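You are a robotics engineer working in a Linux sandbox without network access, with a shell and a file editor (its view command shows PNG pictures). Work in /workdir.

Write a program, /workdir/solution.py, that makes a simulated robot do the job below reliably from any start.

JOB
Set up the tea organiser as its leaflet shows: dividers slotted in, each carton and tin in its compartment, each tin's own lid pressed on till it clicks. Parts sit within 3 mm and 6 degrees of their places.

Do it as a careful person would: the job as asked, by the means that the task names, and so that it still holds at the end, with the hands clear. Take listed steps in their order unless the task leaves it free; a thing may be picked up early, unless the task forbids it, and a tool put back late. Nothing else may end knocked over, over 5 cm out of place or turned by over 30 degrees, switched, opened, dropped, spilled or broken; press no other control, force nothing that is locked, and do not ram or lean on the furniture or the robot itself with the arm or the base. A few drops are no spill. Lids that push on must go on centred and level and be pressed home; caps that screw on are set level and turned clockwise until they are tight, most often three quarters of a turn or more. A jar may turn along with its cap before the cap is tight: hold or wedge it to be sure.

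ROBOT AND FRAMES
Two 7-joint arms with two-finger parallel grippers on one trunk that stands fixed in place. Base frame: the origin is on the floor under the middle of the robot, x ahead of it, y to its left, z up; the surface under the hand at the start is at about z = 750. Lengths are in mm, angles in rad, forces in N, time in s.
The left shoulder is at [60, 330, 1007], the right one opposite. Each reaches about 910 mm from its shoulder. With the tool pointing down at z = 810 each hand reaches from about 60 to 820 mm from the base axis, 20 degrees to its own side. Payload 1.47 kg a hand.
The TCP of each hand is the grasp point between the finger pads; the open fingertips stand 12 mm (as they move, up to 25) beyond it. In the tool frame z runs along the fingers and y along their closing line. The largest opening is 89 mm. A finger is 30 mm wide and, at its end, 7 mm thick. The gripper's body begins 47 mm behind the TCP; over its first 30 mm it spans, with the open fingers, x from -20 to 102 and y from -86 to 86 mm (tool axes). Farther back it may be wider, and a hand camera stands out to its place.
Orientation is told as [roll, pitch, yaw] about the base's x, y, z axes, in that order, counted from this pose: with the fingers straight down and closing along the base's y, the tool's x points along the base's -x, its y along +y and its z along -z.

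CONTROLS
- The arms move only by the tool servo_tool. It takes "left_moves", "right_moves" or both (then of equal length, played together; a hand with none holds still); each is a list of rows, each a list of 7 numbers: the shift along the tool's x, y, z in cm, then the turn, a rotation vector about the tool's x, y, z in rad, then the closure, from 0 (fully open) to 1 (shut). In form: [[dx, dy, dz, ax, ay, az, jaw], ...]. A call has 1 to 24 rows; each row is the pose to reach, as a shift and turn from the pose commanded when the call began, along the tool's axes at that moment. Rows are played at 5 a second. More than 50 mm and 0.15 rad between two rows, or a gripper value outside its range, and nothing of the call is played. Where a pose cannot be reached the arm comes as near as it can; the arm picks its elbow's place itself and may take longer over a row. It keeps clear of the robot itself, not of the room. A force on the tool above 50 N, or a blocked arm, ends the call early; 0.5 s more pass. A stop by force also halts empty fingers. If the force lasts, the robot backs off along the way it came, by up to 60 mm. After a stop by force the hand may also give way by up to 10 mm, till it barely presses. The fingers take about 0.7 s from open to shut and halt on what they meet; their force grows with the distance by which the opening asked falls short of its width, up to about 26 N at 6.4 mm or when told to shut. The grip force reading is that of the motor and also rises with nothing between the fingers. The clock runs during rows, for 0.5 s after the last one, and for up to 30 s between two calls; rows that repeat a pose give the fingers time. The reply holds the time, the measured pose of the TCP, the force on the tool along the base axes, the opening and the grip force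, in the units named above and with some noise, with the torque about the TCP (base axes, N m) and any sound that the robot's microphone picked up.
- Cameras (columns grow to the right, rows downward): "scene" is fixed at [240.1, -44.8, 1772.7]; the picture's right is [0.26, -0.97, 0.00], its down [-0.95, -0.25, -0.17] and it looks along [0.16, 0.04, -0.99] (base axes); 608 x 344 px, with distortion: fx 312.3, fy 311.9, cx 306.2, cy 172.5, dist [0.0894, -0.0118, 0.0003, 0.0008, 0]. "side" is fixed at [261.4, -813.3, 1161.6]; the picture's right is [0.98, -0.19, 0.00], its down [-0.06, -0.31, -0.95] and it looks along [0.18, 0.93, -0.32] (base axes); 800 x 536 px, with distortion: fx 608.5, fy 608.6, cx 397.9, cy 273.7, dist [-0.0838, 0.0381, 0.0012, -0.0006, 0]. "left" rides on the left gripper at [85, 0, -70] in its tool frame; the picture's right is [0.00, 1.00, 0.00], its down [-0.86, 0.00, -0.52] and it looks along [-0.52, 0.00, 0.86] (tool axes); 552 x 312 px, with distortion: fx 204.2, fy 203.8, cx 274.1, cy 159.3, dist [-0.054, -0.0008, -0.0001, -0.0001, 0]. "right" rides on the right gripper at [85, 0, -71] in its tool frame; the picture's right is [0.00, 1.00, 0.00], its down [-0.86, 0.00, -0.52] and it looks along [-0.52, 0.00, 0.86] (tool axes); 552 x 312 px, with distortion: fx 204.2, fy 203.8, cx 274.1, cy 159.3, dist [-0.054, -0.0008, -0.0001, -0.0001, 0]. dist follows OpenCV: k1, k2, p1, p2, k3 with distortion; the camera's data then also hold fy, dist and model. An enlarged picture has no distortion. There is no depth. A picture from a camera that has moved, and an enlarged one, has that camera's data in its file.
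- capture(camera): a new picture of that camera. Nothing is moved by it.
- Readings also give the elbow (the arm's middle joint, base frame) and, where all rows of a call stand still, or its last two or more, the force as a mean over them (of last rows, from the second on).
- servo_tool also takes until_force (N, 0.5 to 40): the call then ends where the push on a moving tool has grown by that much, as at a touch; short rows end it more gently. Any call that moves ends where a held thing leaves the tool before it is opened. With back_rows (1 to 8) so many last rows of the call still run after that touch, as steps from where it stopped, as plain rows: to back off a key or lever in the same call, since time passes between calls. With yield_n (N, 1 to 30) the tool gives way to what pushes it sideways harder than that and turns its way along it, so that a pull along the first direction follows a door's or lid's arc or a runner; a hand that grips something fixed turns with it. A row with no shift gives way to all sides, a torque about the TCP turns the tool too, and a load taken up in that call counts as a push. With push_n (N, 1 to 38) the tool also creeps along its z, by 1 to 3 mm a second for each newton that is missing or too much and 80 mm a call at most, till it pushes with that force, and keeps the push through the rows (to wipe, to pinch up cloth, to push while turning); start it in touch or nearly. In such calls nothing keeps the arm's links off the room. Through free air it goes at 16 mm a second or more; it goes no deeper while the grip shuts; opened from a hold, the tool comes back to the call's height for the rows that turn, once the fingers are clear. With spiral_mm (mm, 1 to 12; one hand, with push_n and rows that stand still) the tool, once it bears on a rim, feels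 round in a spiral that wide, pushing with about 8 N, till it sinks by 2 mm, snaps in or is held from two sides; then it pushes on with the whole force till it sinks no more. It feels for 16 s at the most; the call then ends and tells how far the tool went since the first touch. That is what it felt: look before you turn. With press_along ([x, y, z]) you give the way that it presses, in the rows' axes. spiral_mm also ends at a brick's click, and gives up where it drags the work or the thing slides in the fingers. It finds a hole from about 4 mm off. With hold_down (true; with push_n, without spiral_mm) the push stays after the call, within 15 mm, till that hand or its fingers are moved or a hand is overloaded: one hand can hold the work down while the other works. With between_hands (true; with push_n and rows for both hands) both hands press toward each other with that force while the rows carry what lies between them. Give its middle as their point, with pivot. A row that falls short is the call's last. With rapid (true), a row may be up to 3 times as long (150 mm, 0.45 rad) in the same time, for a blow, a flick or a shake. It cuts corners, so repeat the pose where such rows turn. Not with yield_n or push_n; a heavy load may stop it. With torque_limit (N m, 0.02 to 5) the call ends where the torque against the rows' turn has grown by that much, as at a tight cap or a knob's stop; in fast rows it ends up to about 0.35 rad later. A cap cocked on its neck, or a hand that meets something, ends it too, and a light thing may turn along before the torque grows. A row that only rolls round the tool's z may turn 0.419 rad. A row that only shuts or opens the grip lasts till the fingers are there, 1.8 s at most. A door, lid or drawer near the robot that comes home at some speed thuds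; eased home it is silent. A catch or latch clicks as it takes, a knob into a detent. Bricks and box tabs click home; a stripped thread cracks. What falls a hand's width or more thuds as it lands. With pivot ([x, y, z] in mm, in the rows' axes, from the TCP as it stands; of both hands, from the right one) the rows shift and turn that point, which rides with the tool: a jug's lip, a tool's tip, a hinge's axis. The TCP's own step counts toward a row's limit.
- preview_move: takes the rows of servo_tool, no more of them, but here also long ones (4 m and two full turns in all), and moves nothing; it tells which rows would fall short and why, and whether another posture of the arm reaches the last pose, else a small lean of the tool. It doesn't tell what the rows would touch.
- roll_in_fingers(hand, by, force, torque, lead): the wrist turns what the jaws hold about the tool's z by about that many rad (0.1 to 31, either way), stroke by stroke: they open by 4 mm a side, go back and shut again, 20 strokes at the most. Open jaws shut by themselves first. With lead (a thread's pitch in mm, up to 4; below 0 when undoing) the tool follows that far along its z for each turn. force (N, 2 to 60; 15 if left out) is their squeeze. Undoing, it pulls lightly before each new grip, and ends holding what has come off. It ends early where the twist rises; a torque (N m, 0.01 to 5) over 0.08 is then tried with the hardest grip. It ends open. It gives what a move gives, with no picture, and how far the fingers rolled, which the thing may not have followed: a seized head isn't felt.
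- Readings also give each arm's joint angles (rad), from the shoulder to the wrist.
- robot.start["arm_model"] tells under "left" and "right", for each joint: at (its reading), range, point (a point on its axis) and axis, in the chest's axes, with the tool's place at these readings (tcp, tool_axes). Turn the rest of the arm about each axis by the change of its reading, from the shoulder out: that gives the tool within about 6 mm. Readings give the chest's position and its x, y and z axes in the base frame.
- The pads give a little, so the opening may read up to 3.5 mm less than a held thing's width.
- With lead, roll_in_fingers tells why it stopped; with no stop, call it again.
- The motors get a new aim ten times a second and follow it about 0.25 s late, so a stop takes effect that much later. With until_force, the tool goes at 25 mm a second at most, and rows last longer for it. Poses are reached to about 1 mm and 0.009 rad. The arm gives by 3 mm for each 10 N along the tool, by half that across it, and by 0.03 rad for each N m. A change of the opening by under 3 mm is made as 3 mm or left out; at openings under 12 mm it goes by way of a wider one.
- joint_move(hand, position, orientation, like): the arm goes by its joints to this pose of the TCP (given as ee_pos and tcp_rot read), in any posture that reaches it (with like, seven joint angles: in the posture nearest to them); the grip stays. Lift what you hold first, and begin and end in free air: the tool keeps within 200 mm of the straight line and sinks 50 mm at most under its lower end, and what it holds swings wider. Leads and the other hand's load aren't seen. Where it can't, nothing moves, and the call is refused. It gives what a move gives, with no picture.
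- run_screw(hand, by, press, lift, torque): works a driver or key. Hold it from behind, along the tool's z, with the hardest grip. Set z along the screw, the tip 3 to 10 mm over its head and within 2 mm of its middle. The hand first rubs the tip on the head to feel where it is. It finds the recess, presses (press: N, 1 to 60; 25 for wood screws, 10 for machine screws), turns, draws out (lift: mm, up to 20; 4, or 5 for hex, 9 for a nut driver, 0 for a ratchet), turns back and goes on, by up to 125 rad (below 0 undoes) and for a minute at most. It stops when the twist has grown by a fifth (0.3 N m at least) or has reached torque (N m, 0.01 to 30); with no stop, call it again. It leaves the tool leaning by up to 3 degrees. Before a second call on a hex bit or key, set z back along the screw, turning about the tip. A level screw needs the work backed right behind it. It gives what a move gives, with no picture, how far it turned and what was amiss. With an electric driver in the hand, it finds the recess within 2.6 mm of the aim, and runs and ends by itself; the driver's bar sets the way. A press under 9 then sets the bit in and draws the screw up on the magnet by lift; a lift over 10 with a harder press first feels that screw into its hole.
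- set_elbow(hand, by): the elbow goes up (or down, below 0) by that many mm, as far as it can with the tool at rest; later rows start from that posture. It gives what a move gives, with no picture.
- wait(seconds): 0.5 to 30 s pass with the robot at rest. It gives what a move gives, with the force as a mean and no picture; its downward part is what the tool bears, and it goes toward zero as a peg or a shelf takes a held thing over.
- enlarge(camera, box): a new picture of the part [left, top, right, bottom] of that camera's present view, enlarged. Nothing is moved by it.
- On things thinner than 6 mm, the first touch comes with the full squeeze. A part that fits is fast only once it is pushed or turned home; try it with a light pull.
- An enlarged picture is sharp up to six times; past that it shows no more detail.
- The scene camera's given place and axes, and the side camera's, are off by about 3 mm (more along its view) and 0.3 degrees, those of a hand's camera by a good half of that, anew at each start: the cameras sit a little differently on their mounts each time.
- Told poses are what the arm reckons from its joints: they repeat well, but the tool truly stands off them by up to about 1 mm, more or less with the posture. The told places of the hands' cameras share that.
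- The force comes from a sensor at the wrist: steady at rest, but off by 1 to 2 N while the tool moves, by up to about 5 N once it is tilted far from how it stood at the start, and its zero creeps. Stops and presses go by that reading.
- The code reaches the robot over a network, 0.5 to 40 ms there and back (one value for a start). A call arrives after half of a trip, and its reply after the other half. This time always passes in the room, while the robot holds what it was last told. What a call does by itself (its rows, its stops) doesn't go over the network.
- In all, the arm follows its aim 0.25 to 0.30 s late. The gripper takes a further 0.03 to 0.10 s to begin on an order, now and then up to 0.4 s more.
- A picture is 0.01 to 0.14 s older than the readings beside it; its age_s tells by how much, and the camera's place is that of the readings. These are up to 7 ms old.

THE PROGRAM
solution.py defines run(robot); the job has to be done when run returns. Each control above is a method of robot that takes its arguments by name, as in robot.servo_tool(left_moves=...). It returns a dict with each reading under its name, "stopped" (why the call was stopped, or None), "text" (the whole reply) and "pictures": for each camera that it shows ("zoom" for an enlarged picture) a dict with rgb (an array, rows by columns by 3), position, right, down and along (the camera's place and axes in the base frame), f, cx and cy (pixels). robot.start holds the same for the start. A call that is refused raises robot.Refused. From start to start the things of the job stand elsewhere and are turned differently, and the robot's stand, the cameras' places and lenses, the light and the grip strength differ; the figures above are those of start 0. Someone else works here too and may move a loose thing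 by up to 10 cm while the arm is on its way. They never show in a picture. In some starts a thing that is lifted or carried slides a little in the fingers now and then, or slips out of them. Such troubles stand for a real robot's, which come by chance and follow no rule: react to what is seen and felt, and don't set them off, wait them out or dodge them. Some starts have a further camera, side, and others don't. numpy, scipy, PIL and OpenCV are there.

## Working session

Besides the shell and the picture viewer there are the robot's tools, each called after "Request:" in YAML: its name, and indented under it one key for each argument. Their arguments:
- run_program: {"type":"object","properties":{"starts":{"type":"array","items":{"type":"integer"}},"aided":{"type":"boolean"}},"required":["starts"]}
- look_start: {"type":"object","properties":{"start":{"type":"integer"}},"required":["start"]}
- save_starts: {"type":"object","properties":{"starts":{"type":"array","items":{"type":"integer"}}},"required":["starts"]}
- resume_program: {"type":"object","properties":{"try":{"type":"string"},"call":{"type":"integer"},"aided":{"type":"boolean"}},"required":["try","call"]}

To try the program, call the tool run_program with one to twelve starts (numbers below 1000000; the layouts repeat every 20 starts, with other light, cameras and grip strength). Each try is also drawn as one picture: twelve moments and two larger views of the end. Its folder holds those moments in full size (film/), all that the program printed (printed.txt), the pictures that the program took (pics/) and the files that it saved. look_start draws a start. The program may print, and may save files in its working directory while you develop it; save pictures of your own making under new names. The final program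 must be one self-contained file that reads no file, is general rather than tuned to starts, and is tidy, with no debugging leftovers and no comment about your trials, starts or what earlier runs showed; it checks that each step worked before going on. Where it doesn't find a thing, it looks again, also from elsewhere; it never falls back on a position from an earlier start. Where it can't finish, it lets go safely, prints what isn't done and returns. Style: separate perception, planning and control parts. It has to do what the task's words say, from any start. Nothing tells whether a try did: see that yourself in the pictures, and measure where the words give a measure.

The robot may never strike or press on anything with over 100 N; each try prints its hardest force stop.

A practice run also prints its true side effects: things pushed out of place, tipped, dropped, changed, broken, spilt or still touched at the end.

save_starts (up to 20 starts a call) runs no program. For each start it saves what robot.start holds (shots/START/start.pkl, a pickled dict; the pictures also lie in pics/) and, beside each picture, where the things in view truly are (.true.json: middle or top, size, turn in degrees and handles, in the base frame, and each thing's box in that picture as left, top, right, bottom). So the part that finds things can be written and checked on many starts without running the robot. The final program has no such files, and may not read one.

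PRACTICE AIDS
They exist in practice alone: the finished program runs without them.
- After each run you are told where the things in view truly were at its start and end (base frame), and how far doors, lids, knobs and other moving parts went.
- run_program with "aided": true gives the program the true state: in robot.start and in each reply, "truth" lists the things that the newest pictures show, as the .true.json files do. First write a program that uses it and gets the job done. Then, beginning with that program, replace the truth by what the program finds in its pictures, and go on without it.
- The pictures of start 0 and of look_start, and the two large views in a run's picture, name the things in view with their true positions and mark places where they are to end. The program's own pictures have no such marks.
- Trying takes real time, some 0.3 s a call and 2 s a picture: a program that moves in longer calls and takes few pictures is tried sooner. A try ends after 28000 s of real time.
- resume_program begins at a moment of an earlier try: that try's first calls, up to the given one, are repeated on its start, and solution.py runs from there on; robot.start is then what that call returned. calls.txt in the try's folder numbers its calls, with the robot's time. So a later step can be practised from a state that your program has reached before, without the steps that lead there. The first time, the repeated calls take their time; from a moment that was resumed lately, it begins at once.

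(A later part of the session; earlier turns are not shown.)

View /tmp/v/m.png

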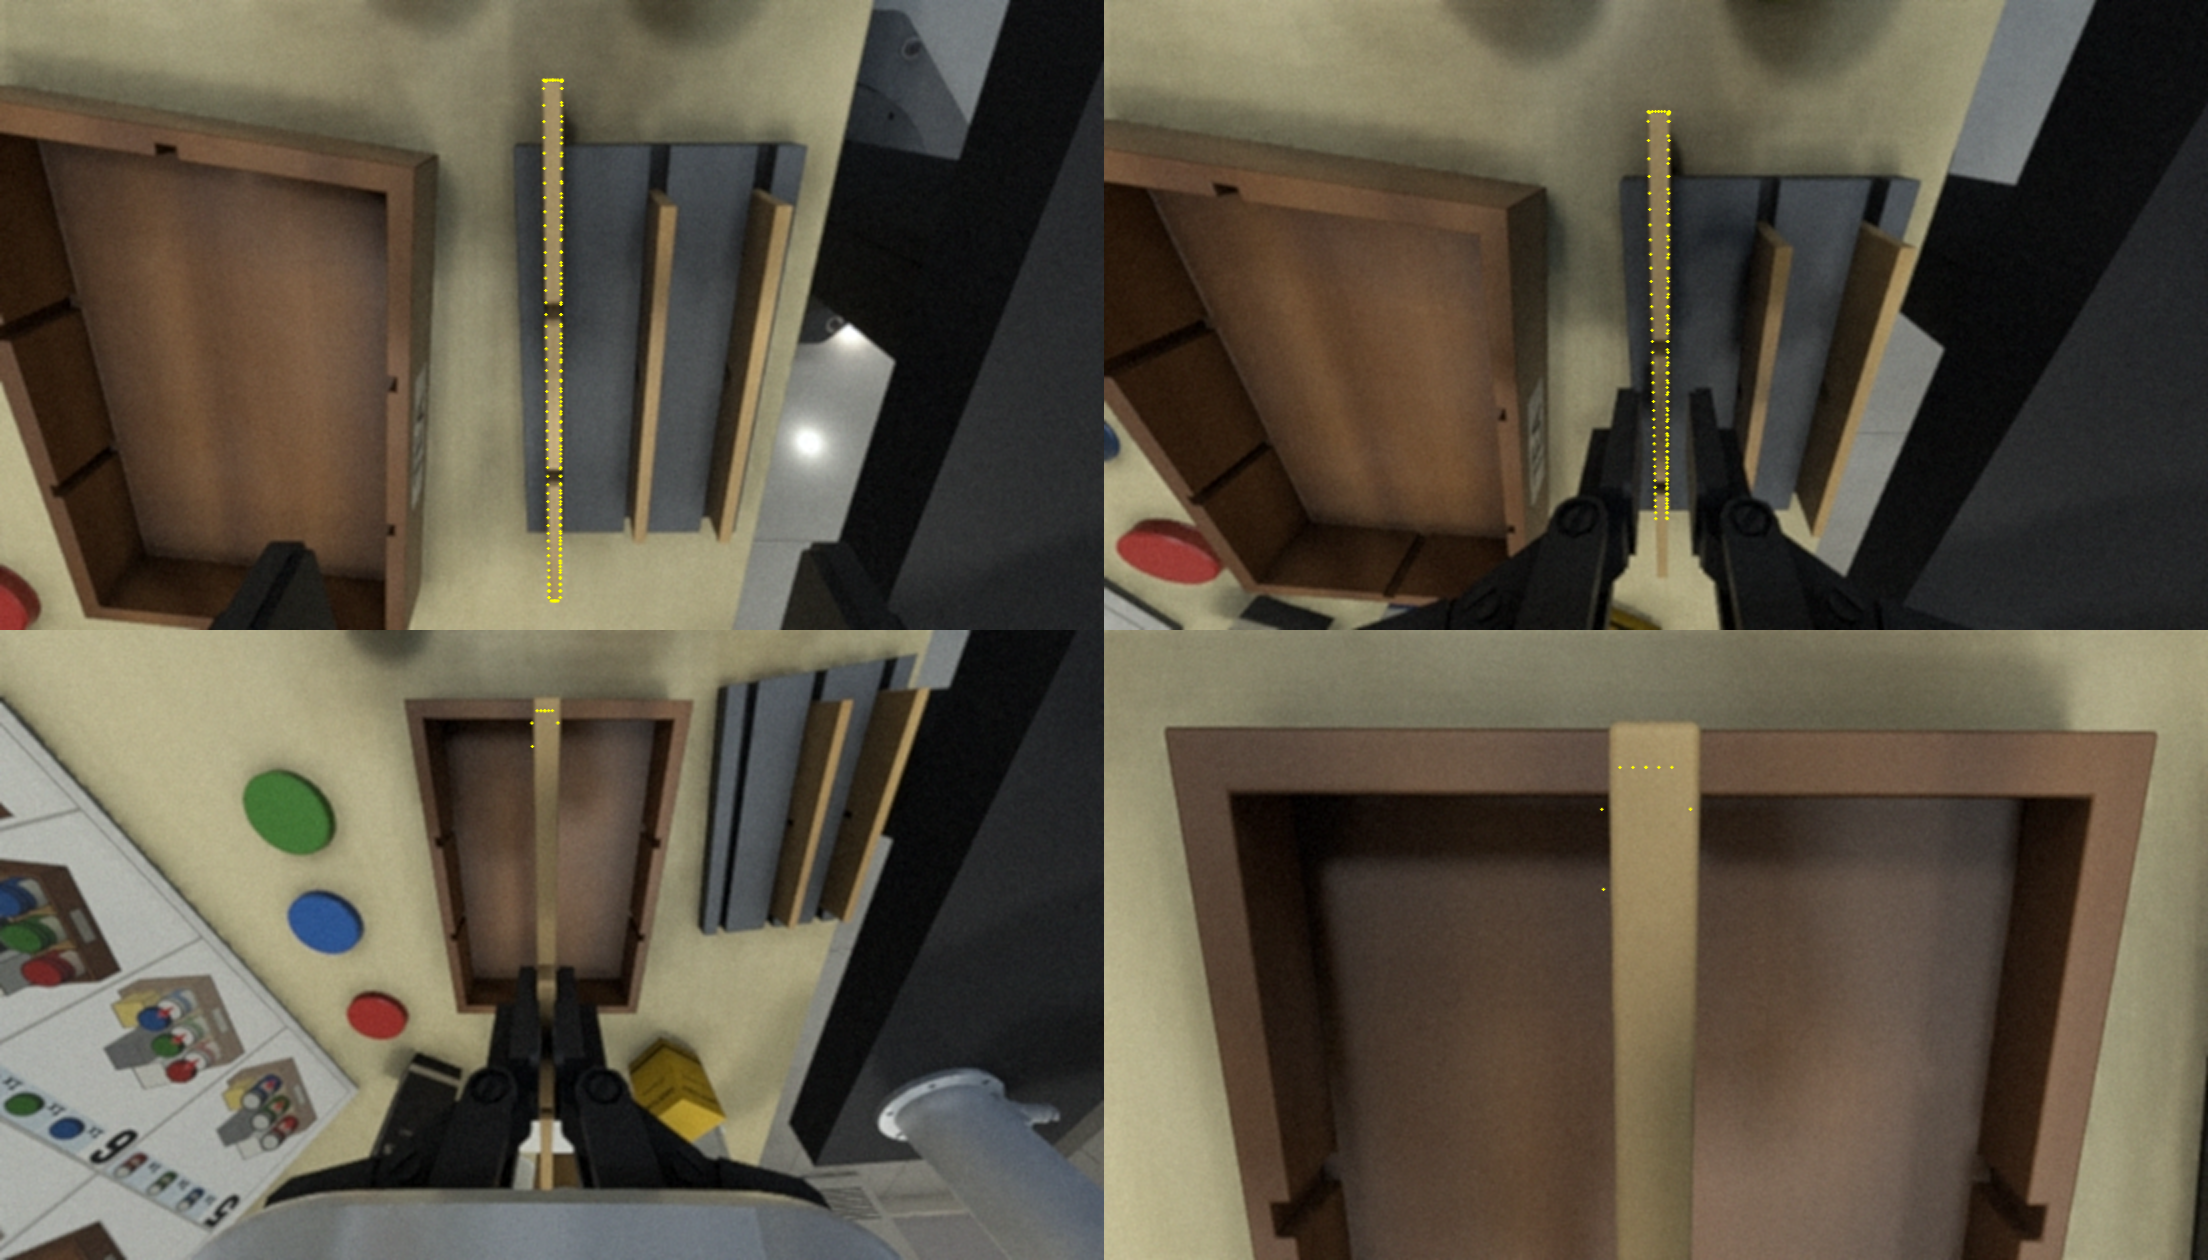

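```bash
cd /workdir && ls -la . src tools && cat src/a_geometry.py src/b_models.py
```

```text
.:
total 96
drwxr-xr-x  8 agent agent  4096 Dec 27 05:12 .
drwxr-xr-x 22 root  root   4096 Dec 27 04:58 ..
drwxr-xr-x  2 agent agent  4096 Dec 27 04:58 pics
drwxr-xr-x 13 agent agent  4096 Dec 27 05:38 runs
drwxr-xr-x 42 agent agent  4096 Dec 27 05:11 shots
-rw-r--r--  1 agent agent 61502 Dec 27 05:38 solution.py
drwxr-xr-x  2 agent agent  4096 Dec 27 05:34 src
drwxr-xr-x  3 agent agent  4096 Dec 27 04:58 start0
drwxr-xr-x  2 agent agent  4096 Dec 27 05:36 tools

src:
total 80
drwxr-xr-x 2 agent agent  4096 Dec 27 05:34 .
drwxr-xr-x 8 agent agent  4096 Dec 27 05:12 ..
-rw-r--r-- 1 agent agent  4641 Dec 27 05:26 a_geometry.py
-rw-r--r-- 1 agent agent  7124 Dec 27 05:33 b_models.py
-rw-r--r-- 1 agent agent 25990 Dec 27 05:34 c_perception.py
-rw-r--r-- 1 agent agent  6397 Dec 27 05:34 d_planning.py
-rw-r--r-- 1 agent agent  5177 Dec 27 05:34 e_control.py
-rw-r--r-- 1 agent agent 10685 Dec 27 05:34 f_job.py

tools:
total 56
drwxr-xr-x 2 agent agent 4096 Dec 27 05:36 .
drwxr-xr-x 8 agent agent 4096 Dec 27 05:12 ..
-rw-r--r-- 1 agent agent  347 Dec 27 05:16 build.py
-rw-r--r-- 1 agent agent  372 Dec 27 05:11 data.py
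-rw-r--r-- 1 agent agent 4485 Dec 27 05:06 explib.py
-rw-r--r-- 1 agent agent 1367 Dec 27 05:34 logs.py
-rw-r--r-- 1 agent agent  612 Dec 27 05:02 mont.py
-rw-r--r-- 1 agent agent 1083 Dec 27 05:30 t_plan.py
-rw-r--r-- 1 agent agent 1510 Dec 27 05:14 t_search.py
-rw-r--r-- 1 agent agent 2517 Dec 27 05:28 t_survey.py
-rw-r--r-- 1 agent agent 3401 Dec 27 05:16 x_collect.py
-rw-r--r-- 1 agent agent 3429 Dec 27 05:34 x_debug.py
-rw-r--r-- 1 agent agent 1600 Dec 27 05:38 x_motion.py
"""Sets up the tea organiser as its leaflet shows.

Order of work: long divider, short dividers, cartons, tins, lids.  Lengths are in mm, angles in
rad, forces in N.  The file has these parts: geometry, models, perception, planning, control, job.
"""
from dataclasses import dataclass
from functools import cached_property

import cv2
import numpy as np
from scipy import ndimage
from scipy.spatial.transform import Rotation

# ======================================================================================
# Geometry
# ======================================================================================

UP = np.array([0.0, 0.0, 1.0])


def turn(rotvec):
    return Rotation.from_rotvec(rotvec).as_matrix()


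def wrap(angle, period=2 * np.pi):
    return (angle + period / 2) % period - period / 2


class Pose:
    """A rigid frame: origin p and axes R (as columns)."""

    def __init__(self, p=(0, 0, 0), R=np.eye(3)):
        self.p, self.R = np.array(p, float), np.array(R, float)

    @staticmethod
    def level(x, y, z, yaw=0.0):
        return Pose((x, y, z), turn(UP * yaw))

    def __matmul__(self, other):
        if isinstance(other, Pose):
            return Pose(self.p + self.R @ other.p, self.R @ other.R)
        return np.asarray(other, float) @ self.R.T + self.p

    def inverse(self):
        return Pose(-self.R.T @ self.p, self.R.T)

    def shifted(self, by):
        return Pose(self.p + by, self.R)

    def at_height(self, z):
        return Pose((*self.p[:2], z), self.R)

    def levelled(self, z):
        return Pose.level(*self.p[:2], z, self.yaw)

    def nudged(self, twist):
        """Shifted and turned along its own axes."""
        return self @ Pose(twist[:3], turn(twist[3:]))

    def twist_to(self, other):
        step = self.inverse() @ other
        return np.r_[step.p, Rotation.from_matrix(step.R).as_rotvec()]

    @property
    def yaw(self):
        return np.arctan2(-self.R[0, 1], self.R[1, 1])

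    @property
    def tilt(self):
        return np.arccos(min(1.0, abs(self.R[2, 2])))


class Solid:
    """A convex body, the meet of the half spaces normal . x < offset."""

    def __init__(self, normals, offsets):
        self.normals, self.offsets = np.array(normals, float), np.array(offsets, float)

    @staticmethod
    def box(low, high):
        return Solid(np.vstack([np.eye(3), -np.eye(3)]), np.r_[high, np.negative(low)])

    @staticmethod
    def cylinder(radius, bottom, top):
        return Solid(np.vstack([circle(1, 0, 32), UP, -UP]), np.r_[[radius] * 32, top, -bottom])

    def placed(self, pose, margin=0.0):
        normals = self.normals @ pose.R.T
        return Solid(normals, self.offsets + normals @ pose.p + margin)

    def distance(self, points):
        return (points @ self.normals.T - self.offsets).max(axis=-1)

    def hides(self, eye, points):
        """Whether the sight lines from the eye to the points pass through the body."""
        start = self.normals @ eye - self.offsets
        rate = points @ self.normals.T - self.offsets - start
        crossing = -start / np.where(rate == 0, 1e-9, rate)
        enter = np.where(rate < 0, crossing, 0).max(axis=-1)
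        leave = np.where(rate >= 0, crossing, 1).min(axis=-1)
        return enter < leave


def circle(radius, z, count):
    angles = np.arange(count) * 2 * np.pi / count
    return np.c_[radius * np.cos(angles), radius * np.sin(angles), np.full(count, z)]


def line_edge(a, b, spacing=5.0):
    """Samples of a straight edge, as rows of point and tangent, keeping off its two ends."""
    a, b = np.array(a, float), np.array(b, float)
    length = np.linalg.norm(b - a)
    count = max(1, int(length / spacing))
    points = a + np.outer((np.arange(count) + 0.5) / count, b - a)
    return np.c_[points, np.tile((b - a) / length, (count, 1))]


def loop_edge(corners, spacing=5.0):
    pairs = zip(corners, np.roll(corners, -1, axis=0))
    return np.vstack([line_edge(a, b, spacing) for a, b in pairs])


def rectangle(half_x, half_y, z):
    return np.array([(half_x, half_y, z), (-half_x, half_y, z),
                     (-half_x, -half_y, z), (half_x, -half_y, z)], float)


def circle_edge(radius, z, count=48):
    return np.c_[circle(radius, z, count), np.cross(UP, circle(1, 0, count))]


def box_edges(half_x, half_y, height, spacing=5.0):
    foot, top = rectangle(half_x, half_y, 0), rectangle(half_x, half_y, height)
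    uprights = [line_edge(a, b, spacing) for a, b in zip(foot, top)]
    return np.vstack([loop_edge(foot, spacing), loop_edge(top, spacing), *uprights])


def grid(*axes):
    return np.stack(np.meshgrid(*axes, indexing='ij'), axis=-1)
from a_geometry import *
# ======================================================================================
# Models: the kit, the leaflet's plan and the hand
# ======================================================================================

TABLE = 750.0
FLOOR, RIM = 6.0, 42.0        # heights of the organiser's floor and rim
PITCH = 65.0                  # from one compartment to the next
STAND_FLOOR, STAND_PITCH = 4.0, 35.0
LID_SEAT = 58.0               # height of a closed lid's lower edge on its tin
LABEL_SPAN = 1.15             # a tin's label reaches so far to either side of the tin's front


@dataclass(eq=False)
class Shape:
    """A part's form.  Its origin is the middle of its underside, z is up, -y is its front."""
    kind: str
    size: tuple
    solids: list
    edges: np.ndarray
    symmetry: float           # the least turn that leaves the form as it was; 0 if it is round
    barrel: tuple = None      # radius, bottom and top of a round wall

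    def outline(self, eye):
        """The edges that a picture taken from the eye (in the part's frame) can show."""
        if self.barrel is None:
            return self.edges
        radius, bottom, top = self.barrel
        spread = np.arccos(radius / max(np.hypot(*eye[:2]), radius))
        sides = []
        for angle in np.arctan2(eye[1], eye[0]) + np.array([-spread, spread]):
            x, y = radius * np.cos(angle), radius * np.sin(angle)
            sides.append(line_edge((x, y, bottom), (x, y, top), 3.0))
        return np.vstack([self.edges, *sides])

    @cached_property
    def crown(self):
        """Points all over the part's top."""
        spans = (np.linspace(-size / 2, size / 2, int(size / 4) + 2) for size in self.size[:2])
        spots = grid(*spans, [0.0]).reshape(-1, 3)
        tops = [(solid, spots + UP * solid.offsets[solid.normals[:, 2].argmax()]) for solid in self.solids]
        return np.vstack([self.edges[:, :3], *(top[solid.distance(top) < 0.1] for solid, top in tops)])

    def corners(self, margin=0.0):
        length, width, height = self.size
        return np.vstack([rectangle(length / 2 + margin, width / 2 + margin, z) for z in (0, height)])


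def organiser_shape():
    outer, inner, half_groove, depth = np.array([103, 70.5]), np.array([95, 62.5]), 3.1, 3.7
    solids = [Solid.box((*-outer, 0), (*outer, FLOOR))]
    edges = [box_edges(*outer, RIM)]
    for quarter in range(4):
        wall = Pose.level(0, 0, 0, quarter * np.pi / 2)
        face, half = np.roll(inner, quarter)
        solids.append(Solid.box((face, -half - 8, 0), (face + 8, half + 8, RIM)).placed(wall))
        grooves = [-PITCH / 2, PITCH / 2] if quarter % 2 else [0.0]
        stops = [-half, *(g + side * half_groove for g in grooves for side in (-1, 1)), half]
        lines = [((face, a, RIM), (face, b, RIM)) for a, b in zip(stops[::2], stops[1::2])]
        for y in stops[1:-1]:
            lines += [((face, y, RIM), (face + depth, y, RIM)), ((face, y, 18), (face, y, RIM))]
        edges += [line_edge(wall @ a, wall @ b) for a, b in lines]
    return Shape('organiser', (*2 * outer, RIM), solids, np.vstack(edges), np.pi)


def block_shape(kind, length, width, height):
    solid = Solid.box((-length / 2, -width / 2, 0), (length / 2, width / 2, height))
    edges = box_edges(length / 2, width / 2, height, 4.0)
    return Shape(kind, (length, width, height), [solid], edges, np.pi / (2 if length == width else 1))


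def divider_shape(length):
    shape = block_shape('divider', length, 5.0, 36.0)
    ends = [line_edge((x, -1.8, 36), (x, 1.8, 36), 0.7) for x in (-length / 2, length / 2)]
    shape.edges = np.vstack([shape.edges, *ends])
    return shape


def tin_shape():
    solids = [Solid.cylinder(26.0, 0, 58.5), Solid.cylinder(24.8, 58.5, 65.0)]
    rings = ((26.0, 0), (26.0, 58.5), (24.85, 64.9), (23.9, 66.0), (22.3, 66.0))
    edges = np.vstack([circle_edge(*ring) for ring in rings])
    return Shape('tin', (52.0, 52.0, 66.0), solids, edges, 0.0, (26.0, 0, 58.5))


def lid_shape():
    edges = np.vstack([circle_edge(*ring) for ring in ((27.0, 0.3), (26.25, 9.4), (24.9, 11.2))])
    return Shape('lid', (53.0, 53.0, 11.0), [Solid.cylinder(26.2, 0, 9.6)], edges, 0.0)


@dataclass(eq=False)
class Part:
    name: str
    shape: Shape
    colour: str
    home: 'Part' = None       # the part that the leaflet puts it in or on
    place: Pose = None        # where, in that part's frame
    holder: 'Part' = None     # the part that it now rests in or on; None for the table or a hand
    pose: Pose = None         # where it was last seen, in the base frame

    @property
    def kind(self):
        return self.shape.kind

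    def solids(self, margin=0.0):
        return [solid.placed(self.pose, margin) for solid in self.shape.solids]


def leaflet_steps(organiser):
    """The leaflet's steps, each a list of parts.  The tins' row is the one by the name plate."""
    def cell(column, row, yaw=0.0):
        return Pose.level(column * PITCH, row * PITCH / 2, FLOOR, yaw)

    long = [Part('long divider', divider_shape(196.0), 'pine', organiser, cell(0, 0))]
    short = [Part(f'{name} short divider', divider_shape(131.0), 'pine', organiser, cell(column, 0, np.pi / 2))
             for name, column in (('left', -0.5), ('right', 0.5))]
    cartons = [Part(f'{name} carton', block_shape('carton', 52.0, 52.0, height), colour, organiser, cell(column, 1))
               for name, colour, height, column in (('sweetener', 'yellow', 68.0, 1), ('sugar', 'white', 88.0, -1),
                                                    ('stirrer', 'black', 112.0, 0))]
    tins = [Part(f'{colour} tin', tin_shape(), colour, organiser, cell(column, -1))
            for colour, column in (('green', 0), ('red', -1), ('blue', 1))]
    lids = [Part(f'{tin.colour} lid', lid_shape(), tin.colour, tin, Pose(UP * LID_SEAT)) for tin in tins]
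    return [long, short, cartons, tins, lids]


FULL_OPENING = 89.0
POINTING_DOWN = np.diag([-1.0, 1.0, -1.0])


def tool_pose(x, y, z, yaw):
    """The tool pointing down.  At yaw 0 its camera is on the robot's side."""
    return Pose((x, y, z), turn(UP * yaw) @ POINTING_DOWN)


def fingertip(opening):
    """How far the fingertips stand beyond the TCP: the fingers swing on 55 mm links."""
    return np.sqrt(55.0 ** 2 - (opening / 2 - 9.0) ** 2) - 29.5


def hand_boxes(opening, camera=True):
    """The hand's bulk as boxes (low and high corner) in the tool frame."""
    pad, tip = opening / 2, fingertip(opening)
    boxes = [((-21, -52, -83), (28, 52, -47)), ((-56, -52, -200), (38, 52, -82))]
    if camera:
        boxes += [((73, -16, -100), (111, 16, -65)), ((38, -8, -135), (75, 8, -85))]
    finger = [((-15.7, pad, tip - 40), (15.7, pad + 7, tip)),
              ((-8, pad, tip - 40), (8, pad + 13.5, tip - 9.5)),
              ((-14, pad - 4, -50), (14, pad + 17.5, tip - 39))]
    finger += [((-8, 0, -82), (8, pad + 25.5 + 8 * k, tip - 44 - 7.5 * k)) for k in range(4)]
    for (x0, y0, z0), (x1, y1, z1) in finger:
        boxes += [((x0, y0, z0), (x1, y1, z1)), ((x0, -y1, z0), (x1, -y0, z1))]
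    return np.array(boxes, float)
```

```bash
cd /workdir && cat src/c_perception.py
```

```text
from b_models import *
# ======================================================================================
# Perception
# ======================================================================================

WORK_AREA = np.array([(170.0, -440.0), (820.0, 420.0)])
STANDING = np.array([30, 30, 1.0, 0.002, 0.002, 0.5])     # how far a fit may stray from its guess
HELD = np.array([3, 3, 3, 0.02, 0.02, 0.02])
TABLE_TINT = np.array([0.09, -0.26])                      # log of red/green and blue/green


def ramp(value, low, high):
    return np.clip((value - low) / (high - low), 0, 1)


def colour_match(colour, tone):
    """From 0 to 1, how well tones (redness, blueness, lightness against the table's) fit a colour."""
    red, blue, light = np.moveaxis(tone, -1, 0)
    neutral = ramp(np.hypot(red + 0.06, blue - 0.24), 0.22, 0.14)
    rules = {
        'red': lambda: ramp(red, 0.3, 0.42) * ramp(blue, -0.3, -0.2),
        'green': lambda: ramp(red, -0.15, -0.25) * ramp(blue, -0.02, -0.12),
        'blue': lambda: ramp(blue, 0.34, 0.42) * ramp(red, -0.1, -0.17),
        'yellow': lambda: ramp(blue, -0.35, -0.5) * ramp(abs(red - 0.12), 0.22, 0.14),
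        'white': lambda: ramp(np.hypot(red + 0.05, blue - 0.2), 0.2, 0.13) * ramp(light, -0.8, -0.5),
        'black': lambda: neutral * ramp(light, -0.4, -0.55),
        'neutral': lambda: neutral,
        'walnut': lambda: ramp(red, 0.1, 0.16) * ramp(light, 0.0, -0.15) * ramp(blue, -0.5, -0.35),
        'pine': lambda: ramp(red, 0.02, 0.06) * ramp(blue, -0.5, -0.35),
        'table': lambda: ramp(np.hypot(red, blue * 0.7), 0.11, 0.07) * ramp(light, -0.9, -0.7),
        'mat': lambda: ramp(np.hypot(red + 0.3, blue - 0.1), 0.14, 0.09) * ramp(light, -0.9, -0.7),
    }
    return rules[colour]()


class View:
    """One picture with its camera.  Blockers are bodies in front of the scene, such as the hand."""

    def __init__(self, picture, correction=np.zeros(6), blockers=(), table_tone=None):
        axes = np.column_stack([picture['right'], picture['down'], picture['along']])
        self.told = Pose(picture['position'], Rotation.from_matrix(axes).as_matrix())
        self.camera = self.told.nudged(correction)
        self.focal = np.array([picture['f'], picture.get('fy', picture['f'])])
        self.centre = np.array([picture['cx'], picture['cy']])
        self.radial = np.asarray(picture.get('dist', (0.0, 0.0)))[:2]
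        self.rgb = np.asarray(picture['rgb'], np.float32)
        self.size = np.array(self.rgb.shape[1::-1])
        self.blockers = list(blockers)
        self.table_tone = table_tone
        self._cache = {}

    def project(self, points, camera=None):
        camera = camera or self.camera
        local = (points - camera.p) @ camera.R
        flat = local[..., :2] / np.maximum(local[..., 2:], 1e-3)
        r2 = np.minimum((flat ** 2).sum(axis=-1, keepdims=True), 4.0)
        return self.centre + self.focal * flat * (1 + self.radial[0] * r2 + self.radial[1] * r2 ** 2)

    def pixels_per_mm(self, point):
        return self.focal[0] / max(30.0, (point - self.camera.p) @ self.camera.R[:, 2])

    def contains(self, pixels, margin=2):
        return ((pixels >= margin) & (pixels <= self.size - 1 - margin)).all(axis=-1)

    def sees(self, points, solids=()):
        seen = self.contains(self.project(points), 4)
        for solid in (*self.blockers, *solids):
            seen[seen] = ~solid.hides(self.camera.p, points[seen])
        return seen

    @staticmethod
    def sample(image, pixels):
        table = pixels.reshape(len(pixels), -1, 2).astype(np.float32)
        values = cv2.remap(image, table, None, cv2.INTER_LINEAR, borderMode=cv2.BORDER_REPLICATE)
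        return values.reshape(pixels.shape[:-1] + image.shape[2:])

    def cached(self, key, make):
        if key not in self._cache:
            self._cache[key] = make()
        return self._cache[key]

    def raw_tone(self):
        red, green, blue = np.log(cv2.GaussianBlur(self.rgb, (0, 0), 0.8) + 2).transpose(2, 0, 1)
        return np.dstack([red - green, blue - green, np.maximum(np.maximum(red, blue), green)])

    def measure_table_tone(self):
        """The commonest table-like tone of the work area, which takes out the camera's cast."""
        spots = grid(np.arange(280, 680, 6.0), np.arange(-230, 280, 6.0), [TABLE]).reshape(-1, 3)
        tones = self.sample(self.raw_tone(), self.project(spots[self.sees(spots)]))
        tones = tones[tones[:, 2] > np.percentile(tones[:, 2], 45)]
        tint = TABLE_TINT
        for radius in (0.16, 0.1, 0.06, 0.05):
            gaps = np.linalg.norm(tones[:, :2] - tint, axis=1)
            near = tones[gaps <= max(radius, gaps.min())]
            tint = np.median(near[:, :2], axis=0)
        return np.array([*tint, np.median(near[:, 2]) - max(tint[0], 0)], np.float32)

    def mask(self, colour):
        tone = self.cached('tone', lambda: self.cached('raw', self.raw_tone) - self.table_tone)
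        return self.cached(colour, lambda: colour_match(colour, tone).astype(np.float32))

    def silhouette(self, solids):
        """Which pixels the solids cover."""
        coarse = grid(np.arange(0, self.size[1] + 3, 3.0), np.arange(0, self.size[0] + 3, 3.0))
        bent = flat = (coarse[..., ::-1] - self.centre) / self.focal
        for _ in range(5):
            r2 = (flat ** 2).sum(axis=-1, keepdims=True)
            flat = bent / (1 + self.radial[0] * r2 + self.radial[1] * r2 ** 2)
        far = self.camera @ (2000 * np.dstack([flat, np.ones(flat.shape[:2])]))
        covered = np.zeros(far.shape[:2], bool)
        for solid in solids:
            covered |= solid.hides(self.camera.p, far)
        return cv2.resize(covered.astype(np.float32), None, fx=3, fy=3, interpolation=cv2.INTER_NEAREST)

    def clear(self, pixels):
        """Whether the pixels show the scene, being in the picture and not behind a blocker."""
        blocked = self.cached('blocked', lambda: self.silhouette(self.blockers))
        return self.contains(pixels) & (self.sample(blocked, pixels) < 0.5)

    def edge_field(self, blur):
        """The direction of edges as a doubled angle, about equally strong for all clear edges."""
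        def make():
            smooth = np.log(cv2.GaussianBlur(self.rgb, (0, 0), max(0.7, 0.6 * blur)) + 20)
            dy, dx = np.gradient(smooth, axis=(0, 1))
            xx, yy, xy = (dx * dx).sum(axis=2), (dy * dy).sum(axis=2), (dx * dy).sum(axis=2)
            floor = (0.07 / max(1.0, 0.6 * blur)) ** 2
            return cv2.GaussianBlur(np.dstack([xx - yy, 2 * xy]) / (xx + yy + floor)[..., None],
                                    (0, 0), 0.6 * blur)
        return self.cached(('edges', blur), make)


def frame_around(view, pixels):
    """The box of the view's picture to enlarge so that it shows the pixels."""
    low, high = np.maximum(pixels.min(axis=0), 0), np.minimum(pixels.max(axis=0), view.size)
    size = view.size * np.clip(((high - low) / view.size).max(), 1 / 6, 1.0)
    corner = np.clip((low + high - size) / 2, 0, view.size - size)
    return [int(v) for v in (*corner, *(corner + size))]


# ---- Fitting a shape's edges to pictures ---------------------------------------------

@dataclass
class Fit:
    pose: Pose
    support: float            # the share of the edges in sight that the pictures bear out
    count: int                # how many edge samples were in sight


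def visible_edges(view, shape, pose, solids):
    """The shape's edge samples in sight (own frame), their pixels and their normals in the picture."""
    edges = shape.outline(pose.inverse() @ view.camera.p)
    own = [solid.placed(pose, -0.25) for solid in shape.solids]
    edges = edges[view.sees(pose @ edges[:, :3], [*own, *solids])]
    pixels = view.project(pose @ edges[:, :3])
    run = view.project(pose @ (edges[:, :3] + 0.5 * edges[:, 3:])) - pixels
    run /= np.linalg.norm(run, axis=1, keepdims=True) + 1e-9
    return edges[:, :3], pixels, np.c_[-run[:, 1], run[:, 0]]


def nearest_edges(view, pixels, normals, reach):
    """The offset along each normal to the likeliest edge within reach, and that edge's strength."""
    steps = np.arange(-np.ceil(reach) - 2, np.ceil(reach) + 2.1, 0.5)
    runs = np.c_[normals[:, 1], -normals[:, 0]]
    taps = (pixels[:, None, None] + normals[:, None, None] * steps[:, None, None]
            + runs[:, None, None] * np.arange(-2, 2.1)[:, None])
    profile = view.sample(view.rgb, taps).mean(axis=2)
    slope = 2 * ndimage.gaussian_filter1d(profile, 1.3, axis=1, order=1, mode='nearest')
    slope = np.linalg.norm(slope, axis=2)
    strength = slope / (profile.mean(axis=2) + 30)
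    peaks = (slope == ndimage.maximum_filter1d(slope, 3, axis=1)) & (abs(steps) <= reach + 0.25)
    merit = np.sqrt(strength) * peaks * np.exp(-0.5 * (steps / reach) ** 2)
    rows, best = np.arange(len(pixels)), np.clip(merit.argmax(axis=1), 1, len(steps) - 2)
    before, at, after = (slope[rows, best + k] for k in (-1, 0, 1))
    fraction = np.clip(0.5 * (before - after) / np.minimum(before - 2 * at + after, -1e-6), -1, 1)
    return steps[best] + 0.5 * fraction, (strength * peaks)[rows, best]


def edge_equations(view, shape, pose, solids, reach_mm):
    """Weighted linear equations for twists of the part and of the camera, and which edges agree."""
    points, pixels, normals = visible_edges(view, shape, pose, solids)
    if len(points) == 0:
        return np.zeros((0, 12)), np.zeros(0), np.zeros(0, bool)
    scale = view.pixels_per_mm(pose.p + UP * shape.size[2] / 2)
    reach = max(1.5, reach_mm * scale)
    offsets, strength = nearest_edges(view, pixels, normals, reach)
    columns = []
    for k, twist in enumerate(np.tile(np.diag([0.01] * 3 + [1e-4] * 3), (2, 1))):
        moved = (view.project(pose.nudged(twist) @ points) if k < 6
                 else view.project(pose @ points, view.camera.nudged(twist)))
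        columns.append(((moved - pixels) * normals).sum(axis=1) / twist.max())
    weights = np.sqrt(ramp(strength, 0.015, 0.08) / (1 + (offsets / (0.35 * reach)) ** 2))
    agreeing = (strength > 0.025) & (abs(offsets) < max(1.0, 0.5 * scale))
    return np.column_stack(columns) * weights[:, None], offsets * weights, agreeing


def refine(shape, guess, views, solids=(), freedom=STANDING, reaches=(2.5, 1.5, 1.0, 0.6, 0.6)):
    """Moves the guess until the shape's edges lie on the pictures' edges."""
    pose = guess
    for reach in reaches:
        found = [edge_equations(view, shape, pose, solids, reach) for view in views]
        slopes, offsets, agreeing = (np.concatenate(column) for column in zip(*found))
        system = np.vstack([slopes[:, :6], np.diag(1 / freedom)])
        wanted = np.r_[offsets, -guess.twist_to(pose) / freedom]
        pose = pose.nudged(np.linalg.lstsq(system, wanted, rcond=None)[0])
    return Fit(pose, agreeing.mean() if len(agreeing) else 0.0, len(agreeing))


def best_of(shape, poses, shifts, views, solids, step):
    """Of the poses, each tried at every shift, the one whose edges best meet those in the pictures."""
    best_score, best = -np.inf, poses[0]
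    for pose in poses:
        scores, count = np.zeros(len(shifts)), 20
        for view in views:
            points, _, normals = visible_edges(view, shape, pose, solids)
            if len(points) == 0:
                continue
            blur = 2.0 ** np.round(np.log2(np.clip(0.7 * step * view.pixels_per_mm(pose.p), 1, 8)))
            doubled = np.c_[normals[:, 0] ** 2 - normals[:, 1] ** 2, 2 * normals.prod(axis=1)]
            pixels = view.project(pose @ points + shifts[:, None])
            scores += (view.sample(view.edge_field(blur), pixels) * doubled).sum(axis=(1, 2))
            count += len(points)
        if scores.max() / count > best_score:
            best_score, best = scores.max() / count, pose.shifted(shifts[scores.argmax()])
    return best


def locate(shape, guess, views, solids=(), reach=8.0, swing=0.05, freedom=STANDING):
    """Finds a part that stands within reach (mm) and swing (rad) of the guess."""
    step = max(1.5, reach / 6)
    span = np.arange(-np.ceil(reach / step), np.ceil(reach / step) + 0.5) * step
    turns = int(np.ceil(swing * shape.size[0] / 2 / step)) if shape.symmetry else 0
    poses = [Pose(guess.p, turn(UP * angle) @ guess.R)
             for angle in np.linspace(-swing, swing, 2 * turns + 1) * bool(turns)]
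    start = best_of(shape, poses, grid(span, span, [0.0]).reshape(-1, 3), views, solids, step)
    return refine(shape, start, views, solids, freedom)


def locate_held(shape, guess, tool, views):
    """Finds a part in the fingers, where it may have slid along the pads or swung between them."""
    span = np.arange(-9, 9.1, 1.5)
    shifts = grid(span, [0.0], span).reshape(-1, 3) @ tool.R.T
    poses = [tool.nudged([0, 0, 0, 0, angle, 0]) @ (tool.inverse() @ guess) for angle in np.arange(-4, 5) * 0.03]
    start = best_of(shape, poses, shifts, views, (), 1.5)
    fits = [refine(shape, pose, views, freedom=HELD) for pose in (guess, start)]
    return fits[int(fits[1].support > fits[0].support + 0.08)]


def calibrate(shape, pose, views, solids):
    """The error of a hand camera's told mounting, from views of one part with the wrist turned."""
    freedom = np.array([30, 30, 0.05, 0.002, 0.002, 0.5, 1.0, 1.0, 1.5, 0.002, 0.002, 0.002])
    guess, correction = pose, np.zeros(6)
    sightings = [locate(shape, pose, [view], solids).pose for view in views]
    for reach in (1.5, 1.0, 1.0, 0.6, 0.6):
        system = [np.diag(1 / freedom)]
        wanted = [-np.r_[guess.twist_to(pose), correction] / freedom]
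        for view, seen in zip(views, sightings or [pose] * len(views)):
            slopes, offsets, _ = edge_equations(view, shape, seen, solids, reach)
            system.append(slopes)
            wanted.append(offsets + slopes[:, :6] @ pose.twist_to(seen))
        step = np.linalg.lstsq(np.vstack(system), np.concatenate(wanted), rcond=None)[0]
        pose, correction, sightings = pose.nudged(step[:6]), correction + step[6:], None
        for view in views:
            view.camera = view.told.nudged(correction)
    return correction, refine(shape, pose, views, solids, reaches=(0.6,))


def align(view, part):
    """Shifts a fixed camera's told place so that its picture shows the part where it is."""
    fit = locate(part.shape, part.pose, [view], reach=12.0, freedom=STANDING * (1, 1, 0.01, 1, 1, 1))
    view.camera = view.camera.shifted(part.pose.p - fit.pose.p)


# ---- Searching the table ---------------------------------------------------------------

def plan_view(views, image_of, xs, ys, z):
    """What the views show, on average, at a level plane; and whether any of them shows it."""
    spots = grid(xs, ys, [z])[:, :, 0]
    total, count = np.zeros(spots.shape[:2]), np.zeros(spots.shape[:2])
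    for view in views:
        pixels = view.project(spots)
        clear = view.clear(pixels)
        total += view.sample(image_of(view), pixels) * clear
        count += clear
    return (total / np.maximum(count, 1)).astype(np.float32), count > 0


def footprint_kernel(shape, yaw, cell):
    """A filter that answers to the shape's footprint with a clear margin around it."""
    half = np.array(shape.size[:2]) / 2
    span = np.arange(-(np.hypot(*half) + 14) // cell, (np.hypot(*half) + 14) // cell + 2)
    span = (span - span.mean()) * cell
    local = grid(span, span) @ turn(UP * yaw)[:2, :2]
    outside = (abs(local) - half).max(axis=2) if shape.symmetry else np.linalg.norm(local, axis=2) - half[0]
    core, margin = outside < -2, (outside > 3) & (outside < 14)
    return (core / core.sum() - margin / margin.sum()).astype(np.float32)


def proposals(shape, colour, views, area, solids, count):
    """The likeliest poses of a part in the area: where its colour fills its form at every height."""
    cell = 4.0
    reach = np.hypot(*shape.size[:2]) / 2 + 14
    xs, ys = (np.arange(low - reach, high + reach, cell) for low, high in area.T)

    def surface(view):
        if shape.kind == 'tin':
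            return view.cached(('tin', colour), lambda: np.maximum(view.mask(colour), view.mask('neutral')))
        return view.mask(colour)

    levels = TABLE + shape.size[2] * np.array([0.1, 0.5, 0.95])
    filled = np.min([plan_view(views, surface, xs, ys, z)[0] for z in levels], axis=0)
    yaws = np.arange(0, shape.symmetry, 12 / shape.size[0]) if shape.symmetry else [0.0]
    scores = np.array([cv2.filter2D(filled, -1, footprint_kernel(shape, yaw, cell)) for yaw in yaws])
    score = scores.max(axis=0)
    if shape.kind == 'tin':
        wall = plan_view(views, lambda view: view.mask(colour), xs, ys, levels[0])[0]
        score *= ramp(ndimage.uniform_filter(wall, 11), 0.0, 0.25)
    spots = grid(xs, ys)
    score *= ((spots >= area[0]) & (spots <= area[1])).all(axis=2)
    for solid in solids:
        score *= solid.distance(grid(xs, ys, [TABLE + 5])[:, :, 0]) > 15
    poses = []
    while len(poses) < count and score.max() > 0.1:
        i, j = np.unravel_index(score.argmax(), score.shape)
        poses.append(Pose.level(xs[i], ys[j], TABLE, yaws[scores[:, i, j].argmax()]))
        score[np.linalg.norm(spots - spots[i, j], axis=2) < 28] = 0
    return poses


def colour_share(part, pose, views, solids=()):
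    """The share of the part's surface in sight that has its colour (of a tin: its wall's)."""
    length, width, height = part.shape.size
    if part.kind == 'tin':
        points = np.vstack([circle(26.0, z, 24) for z in (12, 20, 52, 55)])
        normals = points * (1, 1, 0) / 26.0
    else:
        inset = np.linspace(-0.3, 0.3, 5)
        points = grid(inset * length, inset * width, [height]).reshape(-1, 3)
        normals = np.tile(UP, (len(points), 1))
    points, normals = pose @ points, normals @ pose.R.T
    own = [solid.placed(pose, -0.25) for solid in part.shape.solids]
    matching, total = 0.0, 1e-6
    for view in views:
        rays = view.camera.p - points
        facing = np.maximum((rays * normals).sum(axis=1), 0) / np.linalg.norm(rays, axis=1)
        weights = facing ** 3 * view.sees(points, [*own, *solids])
        matching += weights @ view.sample(view.mask(part.colour), view.project(points))
        total += weights.sum()
    return matching / total


def search(part, views, area, solids=(), tries=4):
    """The best fit of a part anywhere in the area, or None."""
    best, best_merit = None, 0.2
    for guess in proposals(part.shape, part.colour, views, area, solids, tries):
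        fit = locate(part.shape, guess, views, solids, reach=14.0, swing=24 / part.shape.size[0])
        merit = fit.support * min(1.0, colour_share(part, fit.pose, views, solids) / 0.3)
        if merit > best_merit:
            best, best_merit = fit, merit
    return best


# ---- Markings ----------------------------------------------------------------------------

def patch_contrast(view, patch, surround, solids):
    """How much each column of points in the patch differs in hue from its column in the surround."""
    points = np.concatenate([patch, surround], axis=1)
    seen = view.sees(points.reshape(-1, 3), solids).reshape(points.shape[:2]).all(axis=1)
    tones = view.sample(view.cached('raw', view.raw_tone), view.project(points))[..., :2]
    inside, outside = np.split(tones, [patch.shape[1]], axis=1)
    return np.linalg.norm(inside.mean(axis=1) - outside.mean(axis=1), axis=1), seen


def plate_contrast(pose, views, solids):
    """How clearly a name plate stands out on the organiser's front wall; 0 if none sees that wall."""
    patch = grid(np.arange(-20, 21, 4.0), [-70.8], [14, 21, 28]).reshape(1, -1, 3)
    surround = grid([-70, -60, -50, 50, 60, 70], [-70.8], [14, 21, 28]).reshape(1, -1, 3)
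    contrasts = [0.0]
    for view in views:
        ray = pose.inverse() @ view.camera.p - patch[0].mean(axis=0)
        contrast, seen = patch_contrast(view, pose @ patch, pose @ surround, solids)
        if seen[0] and -ray[1] > 0.15 * np.linalg.norm(ray):
            contrasts.append(contrast[0])
    return max(contrasts)


def read_label(pose, views, solids):
    """The likeliest yaw at which a tin's label is its front, and whether the views settle it."""
    count = 240
    outward = circle(1, 0, count)
    patch, surround = (pose.p + 26.0 * outward[:, None] + np.outer(levels, UP)
                       for levels in ((26.5, 27.5, 44.5, 45.5), (19, 21, 51, 53)))
    evidence = np.zeros(count)
    for view in views:
        toward = (view.camera.p - pose.p) * (1, 1, 0)
        contrast, seen = patch_contrast(view, patch, surround, solids)
        facing = outward @ toward > 0.72 * np.linalg.norm(toward)
        evidence += (2 * ramp(contrast, 0.08, 0.2) - 1) * (seen & facing)
    angles = np.arange(count) * 2 * np.pi / count
    scores = (abs(wrap(angles[:, None] - angles)) < LABEL_SPAN) @ evidence
    middle = np.angle(np.exp(1j * angles[scores > scores.max() - 1]).sum())
    rivals = abs(wrap(angles - middle)) > 0.12
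    return middle + np.pi / 2, scores.max() > scores[rivals].max() + 2.5


# ---- The scene ---------------------------------------------------------------------------

class Scene:
    """What is known of the table: the kit's parts, and the tops of whatever else stands about."""

    def __init__(self):
        self.organiser = Part('organiser', organiser_shape(), 'walnut')
        self.stand = Part('stand', block_shape('stand', 160.0, 96.0, 15.0), 'black')
        self.steps = leaflet_steps(self.organiser)
        self.parts = [self.organiser, self.stand, *(part for step in self.steps for part in step)]
        self.clutter = np.zeros((0, 3))

    def of_kind(self, *kinds):
        return [part for kind in kinds for part in self.parts if part.kind == kind]

    def known(self, *without):
        return [part for part in self.parts if part.pose and part not in without]

    def solids(self, *without):
        return [solid for part in self.known(*without) for solid in part.solids(-0.25)]

    def obstacles(self, *without):
        return np.vstack([self.clutter, *(part.pose @ part.shape.crown for part in self.known(*without))])

    def move(self, part, pose):
        """Gives the part a new pose, and so all that rests in it."""
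        for rider in self.parts:
            if rider.holder is part:
                self.move(rider, pose @ (part.pose.inverse() @ rider.pose))
        part.pose = pose

    def sight(self, part, views, reach=8.0, freedom=STANDING):
        """Looks for the part close to where it should be, and returns the fit if it is there."""
        solids = self.solids(part)
        swing = reach / part.shape.size[0] * 2
        fit = locate(part.shape, part.pose, views, solids, reach, swing, freedom)
        coloured = part.kind not in ('lid', 'carton') or colour_share(part, fit.pose, views, solids) > 0.2
        if fit.support < 0.55 or fit.count < 20 or not coloured:
            return None
        self.move(part, fit.pose.levelled(part.pose.p[2]))
        return fit

    def find(self, part, views, area=WORK_AREA):
        """Searches the area for a part that stands on the table."""
        riders = [other for other in self.parts if other.holder is part]
        fit = search(part, views, area, self.solids(part, *riders))
        if fit is None or fit.support < 0.5:
            return False
        yaw = fit.pose.yaw
        if part.pose and part.shape.symmetry:
            yaw = part.pose.yaw + wrap(yaw - part.pose.yaw, part.shape.symmetry)
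        self.move(part, Pose.level(*fit.pose.p[:2], TABLE, yaw))
        return True

    def find_dividers(self, views):
        """Tells which of the stand's three slots holds the long divider."""
        long, *short = self.of_kind('divider')
        slots = [self.stand.pose @ Pose((0, k * STAND_PITCH, STAND_FLOOR)) for k in (-1, 0, 1)]
        slots.sort(key=lambda slot: np.linalg.norm(slot.p - self.organiser.pose.p))
        supports = [refine(long.shape, slot, views, self.solids(long, *short)).support for slot in slots]
        slots.insert(0, slots.pop(int(np.argmax(supports))))
        for divider, slot in zip([long, *short], slots):
            divider.pose, divider.holder = slot, self.stand

    def find_front(self, views):
        """Turns the organiser's frame so that its front is the wall with the name plate."""
        poses = [self.organiser.pose @ Pose.level(0, 0, 0, yaw) for yaw in (0, np.pi)]
        contrasts = [plate_contrast(pose, views, self.solids()) for pose in poses]
        self.organiser.pose = poses[int(np.argmax(contrasts))]
        return max(contrasts) > max(0.12, 2 * min(contrasts))

    def map_clutter(self, views):
        """Marks the space over the table through which hardly any view shows the table."""
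        cell, layer = 5.0, 13.0
        voxels = grid(*(np.arange(low, high + 60, cell) for low, high in WORK_AREA.T),
                      TABLE + np.arange(0, 80, layer))
        table, bare, count = np.zeros((3, *voxels.shape[:3]))
        for view in views:
            pixels = view.project(voxels)
            known = view.silhouette([solid for part in self.known() for solid in part.solids(4.0)])
            telling = view.clear(pixels) & (view.sample(known, pixels) < 0.5)
            table += telling * view.sample(view.mask('table'), pixels)
            bare += telling * view.sample(np.maximum(view.mask('table'), view.mask('mat')), pixels)
            count += telling
        top = ndimage.binary_opening(table[:, :, 0] > 0.7 * np.maximum(count[:, :, 0], 2), iterations=2)
        extent = cv2.fillConvexPoly(np.zeros(top.shape, np.uint8), cv2.convexHull(np.argwhere(top)[:, ::-1]), 1)
        filled = bare < 0.3 * count
        feet = ndimage.binary_opening(filled[:, :, 1] & ndimage.binary_erosion(extent, iterations=3), iterations=2)
        filled &= ndimage.binary_dilation(feet, iterations=2)[..., None]
        tops = voxels[:, :, 0].copy()
        tops[..., 2] = (filled * (voxels[..., 2] + layer / 2)).max(axis=2)
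        self.clutter = tops[filled.any(axis=2)]
```

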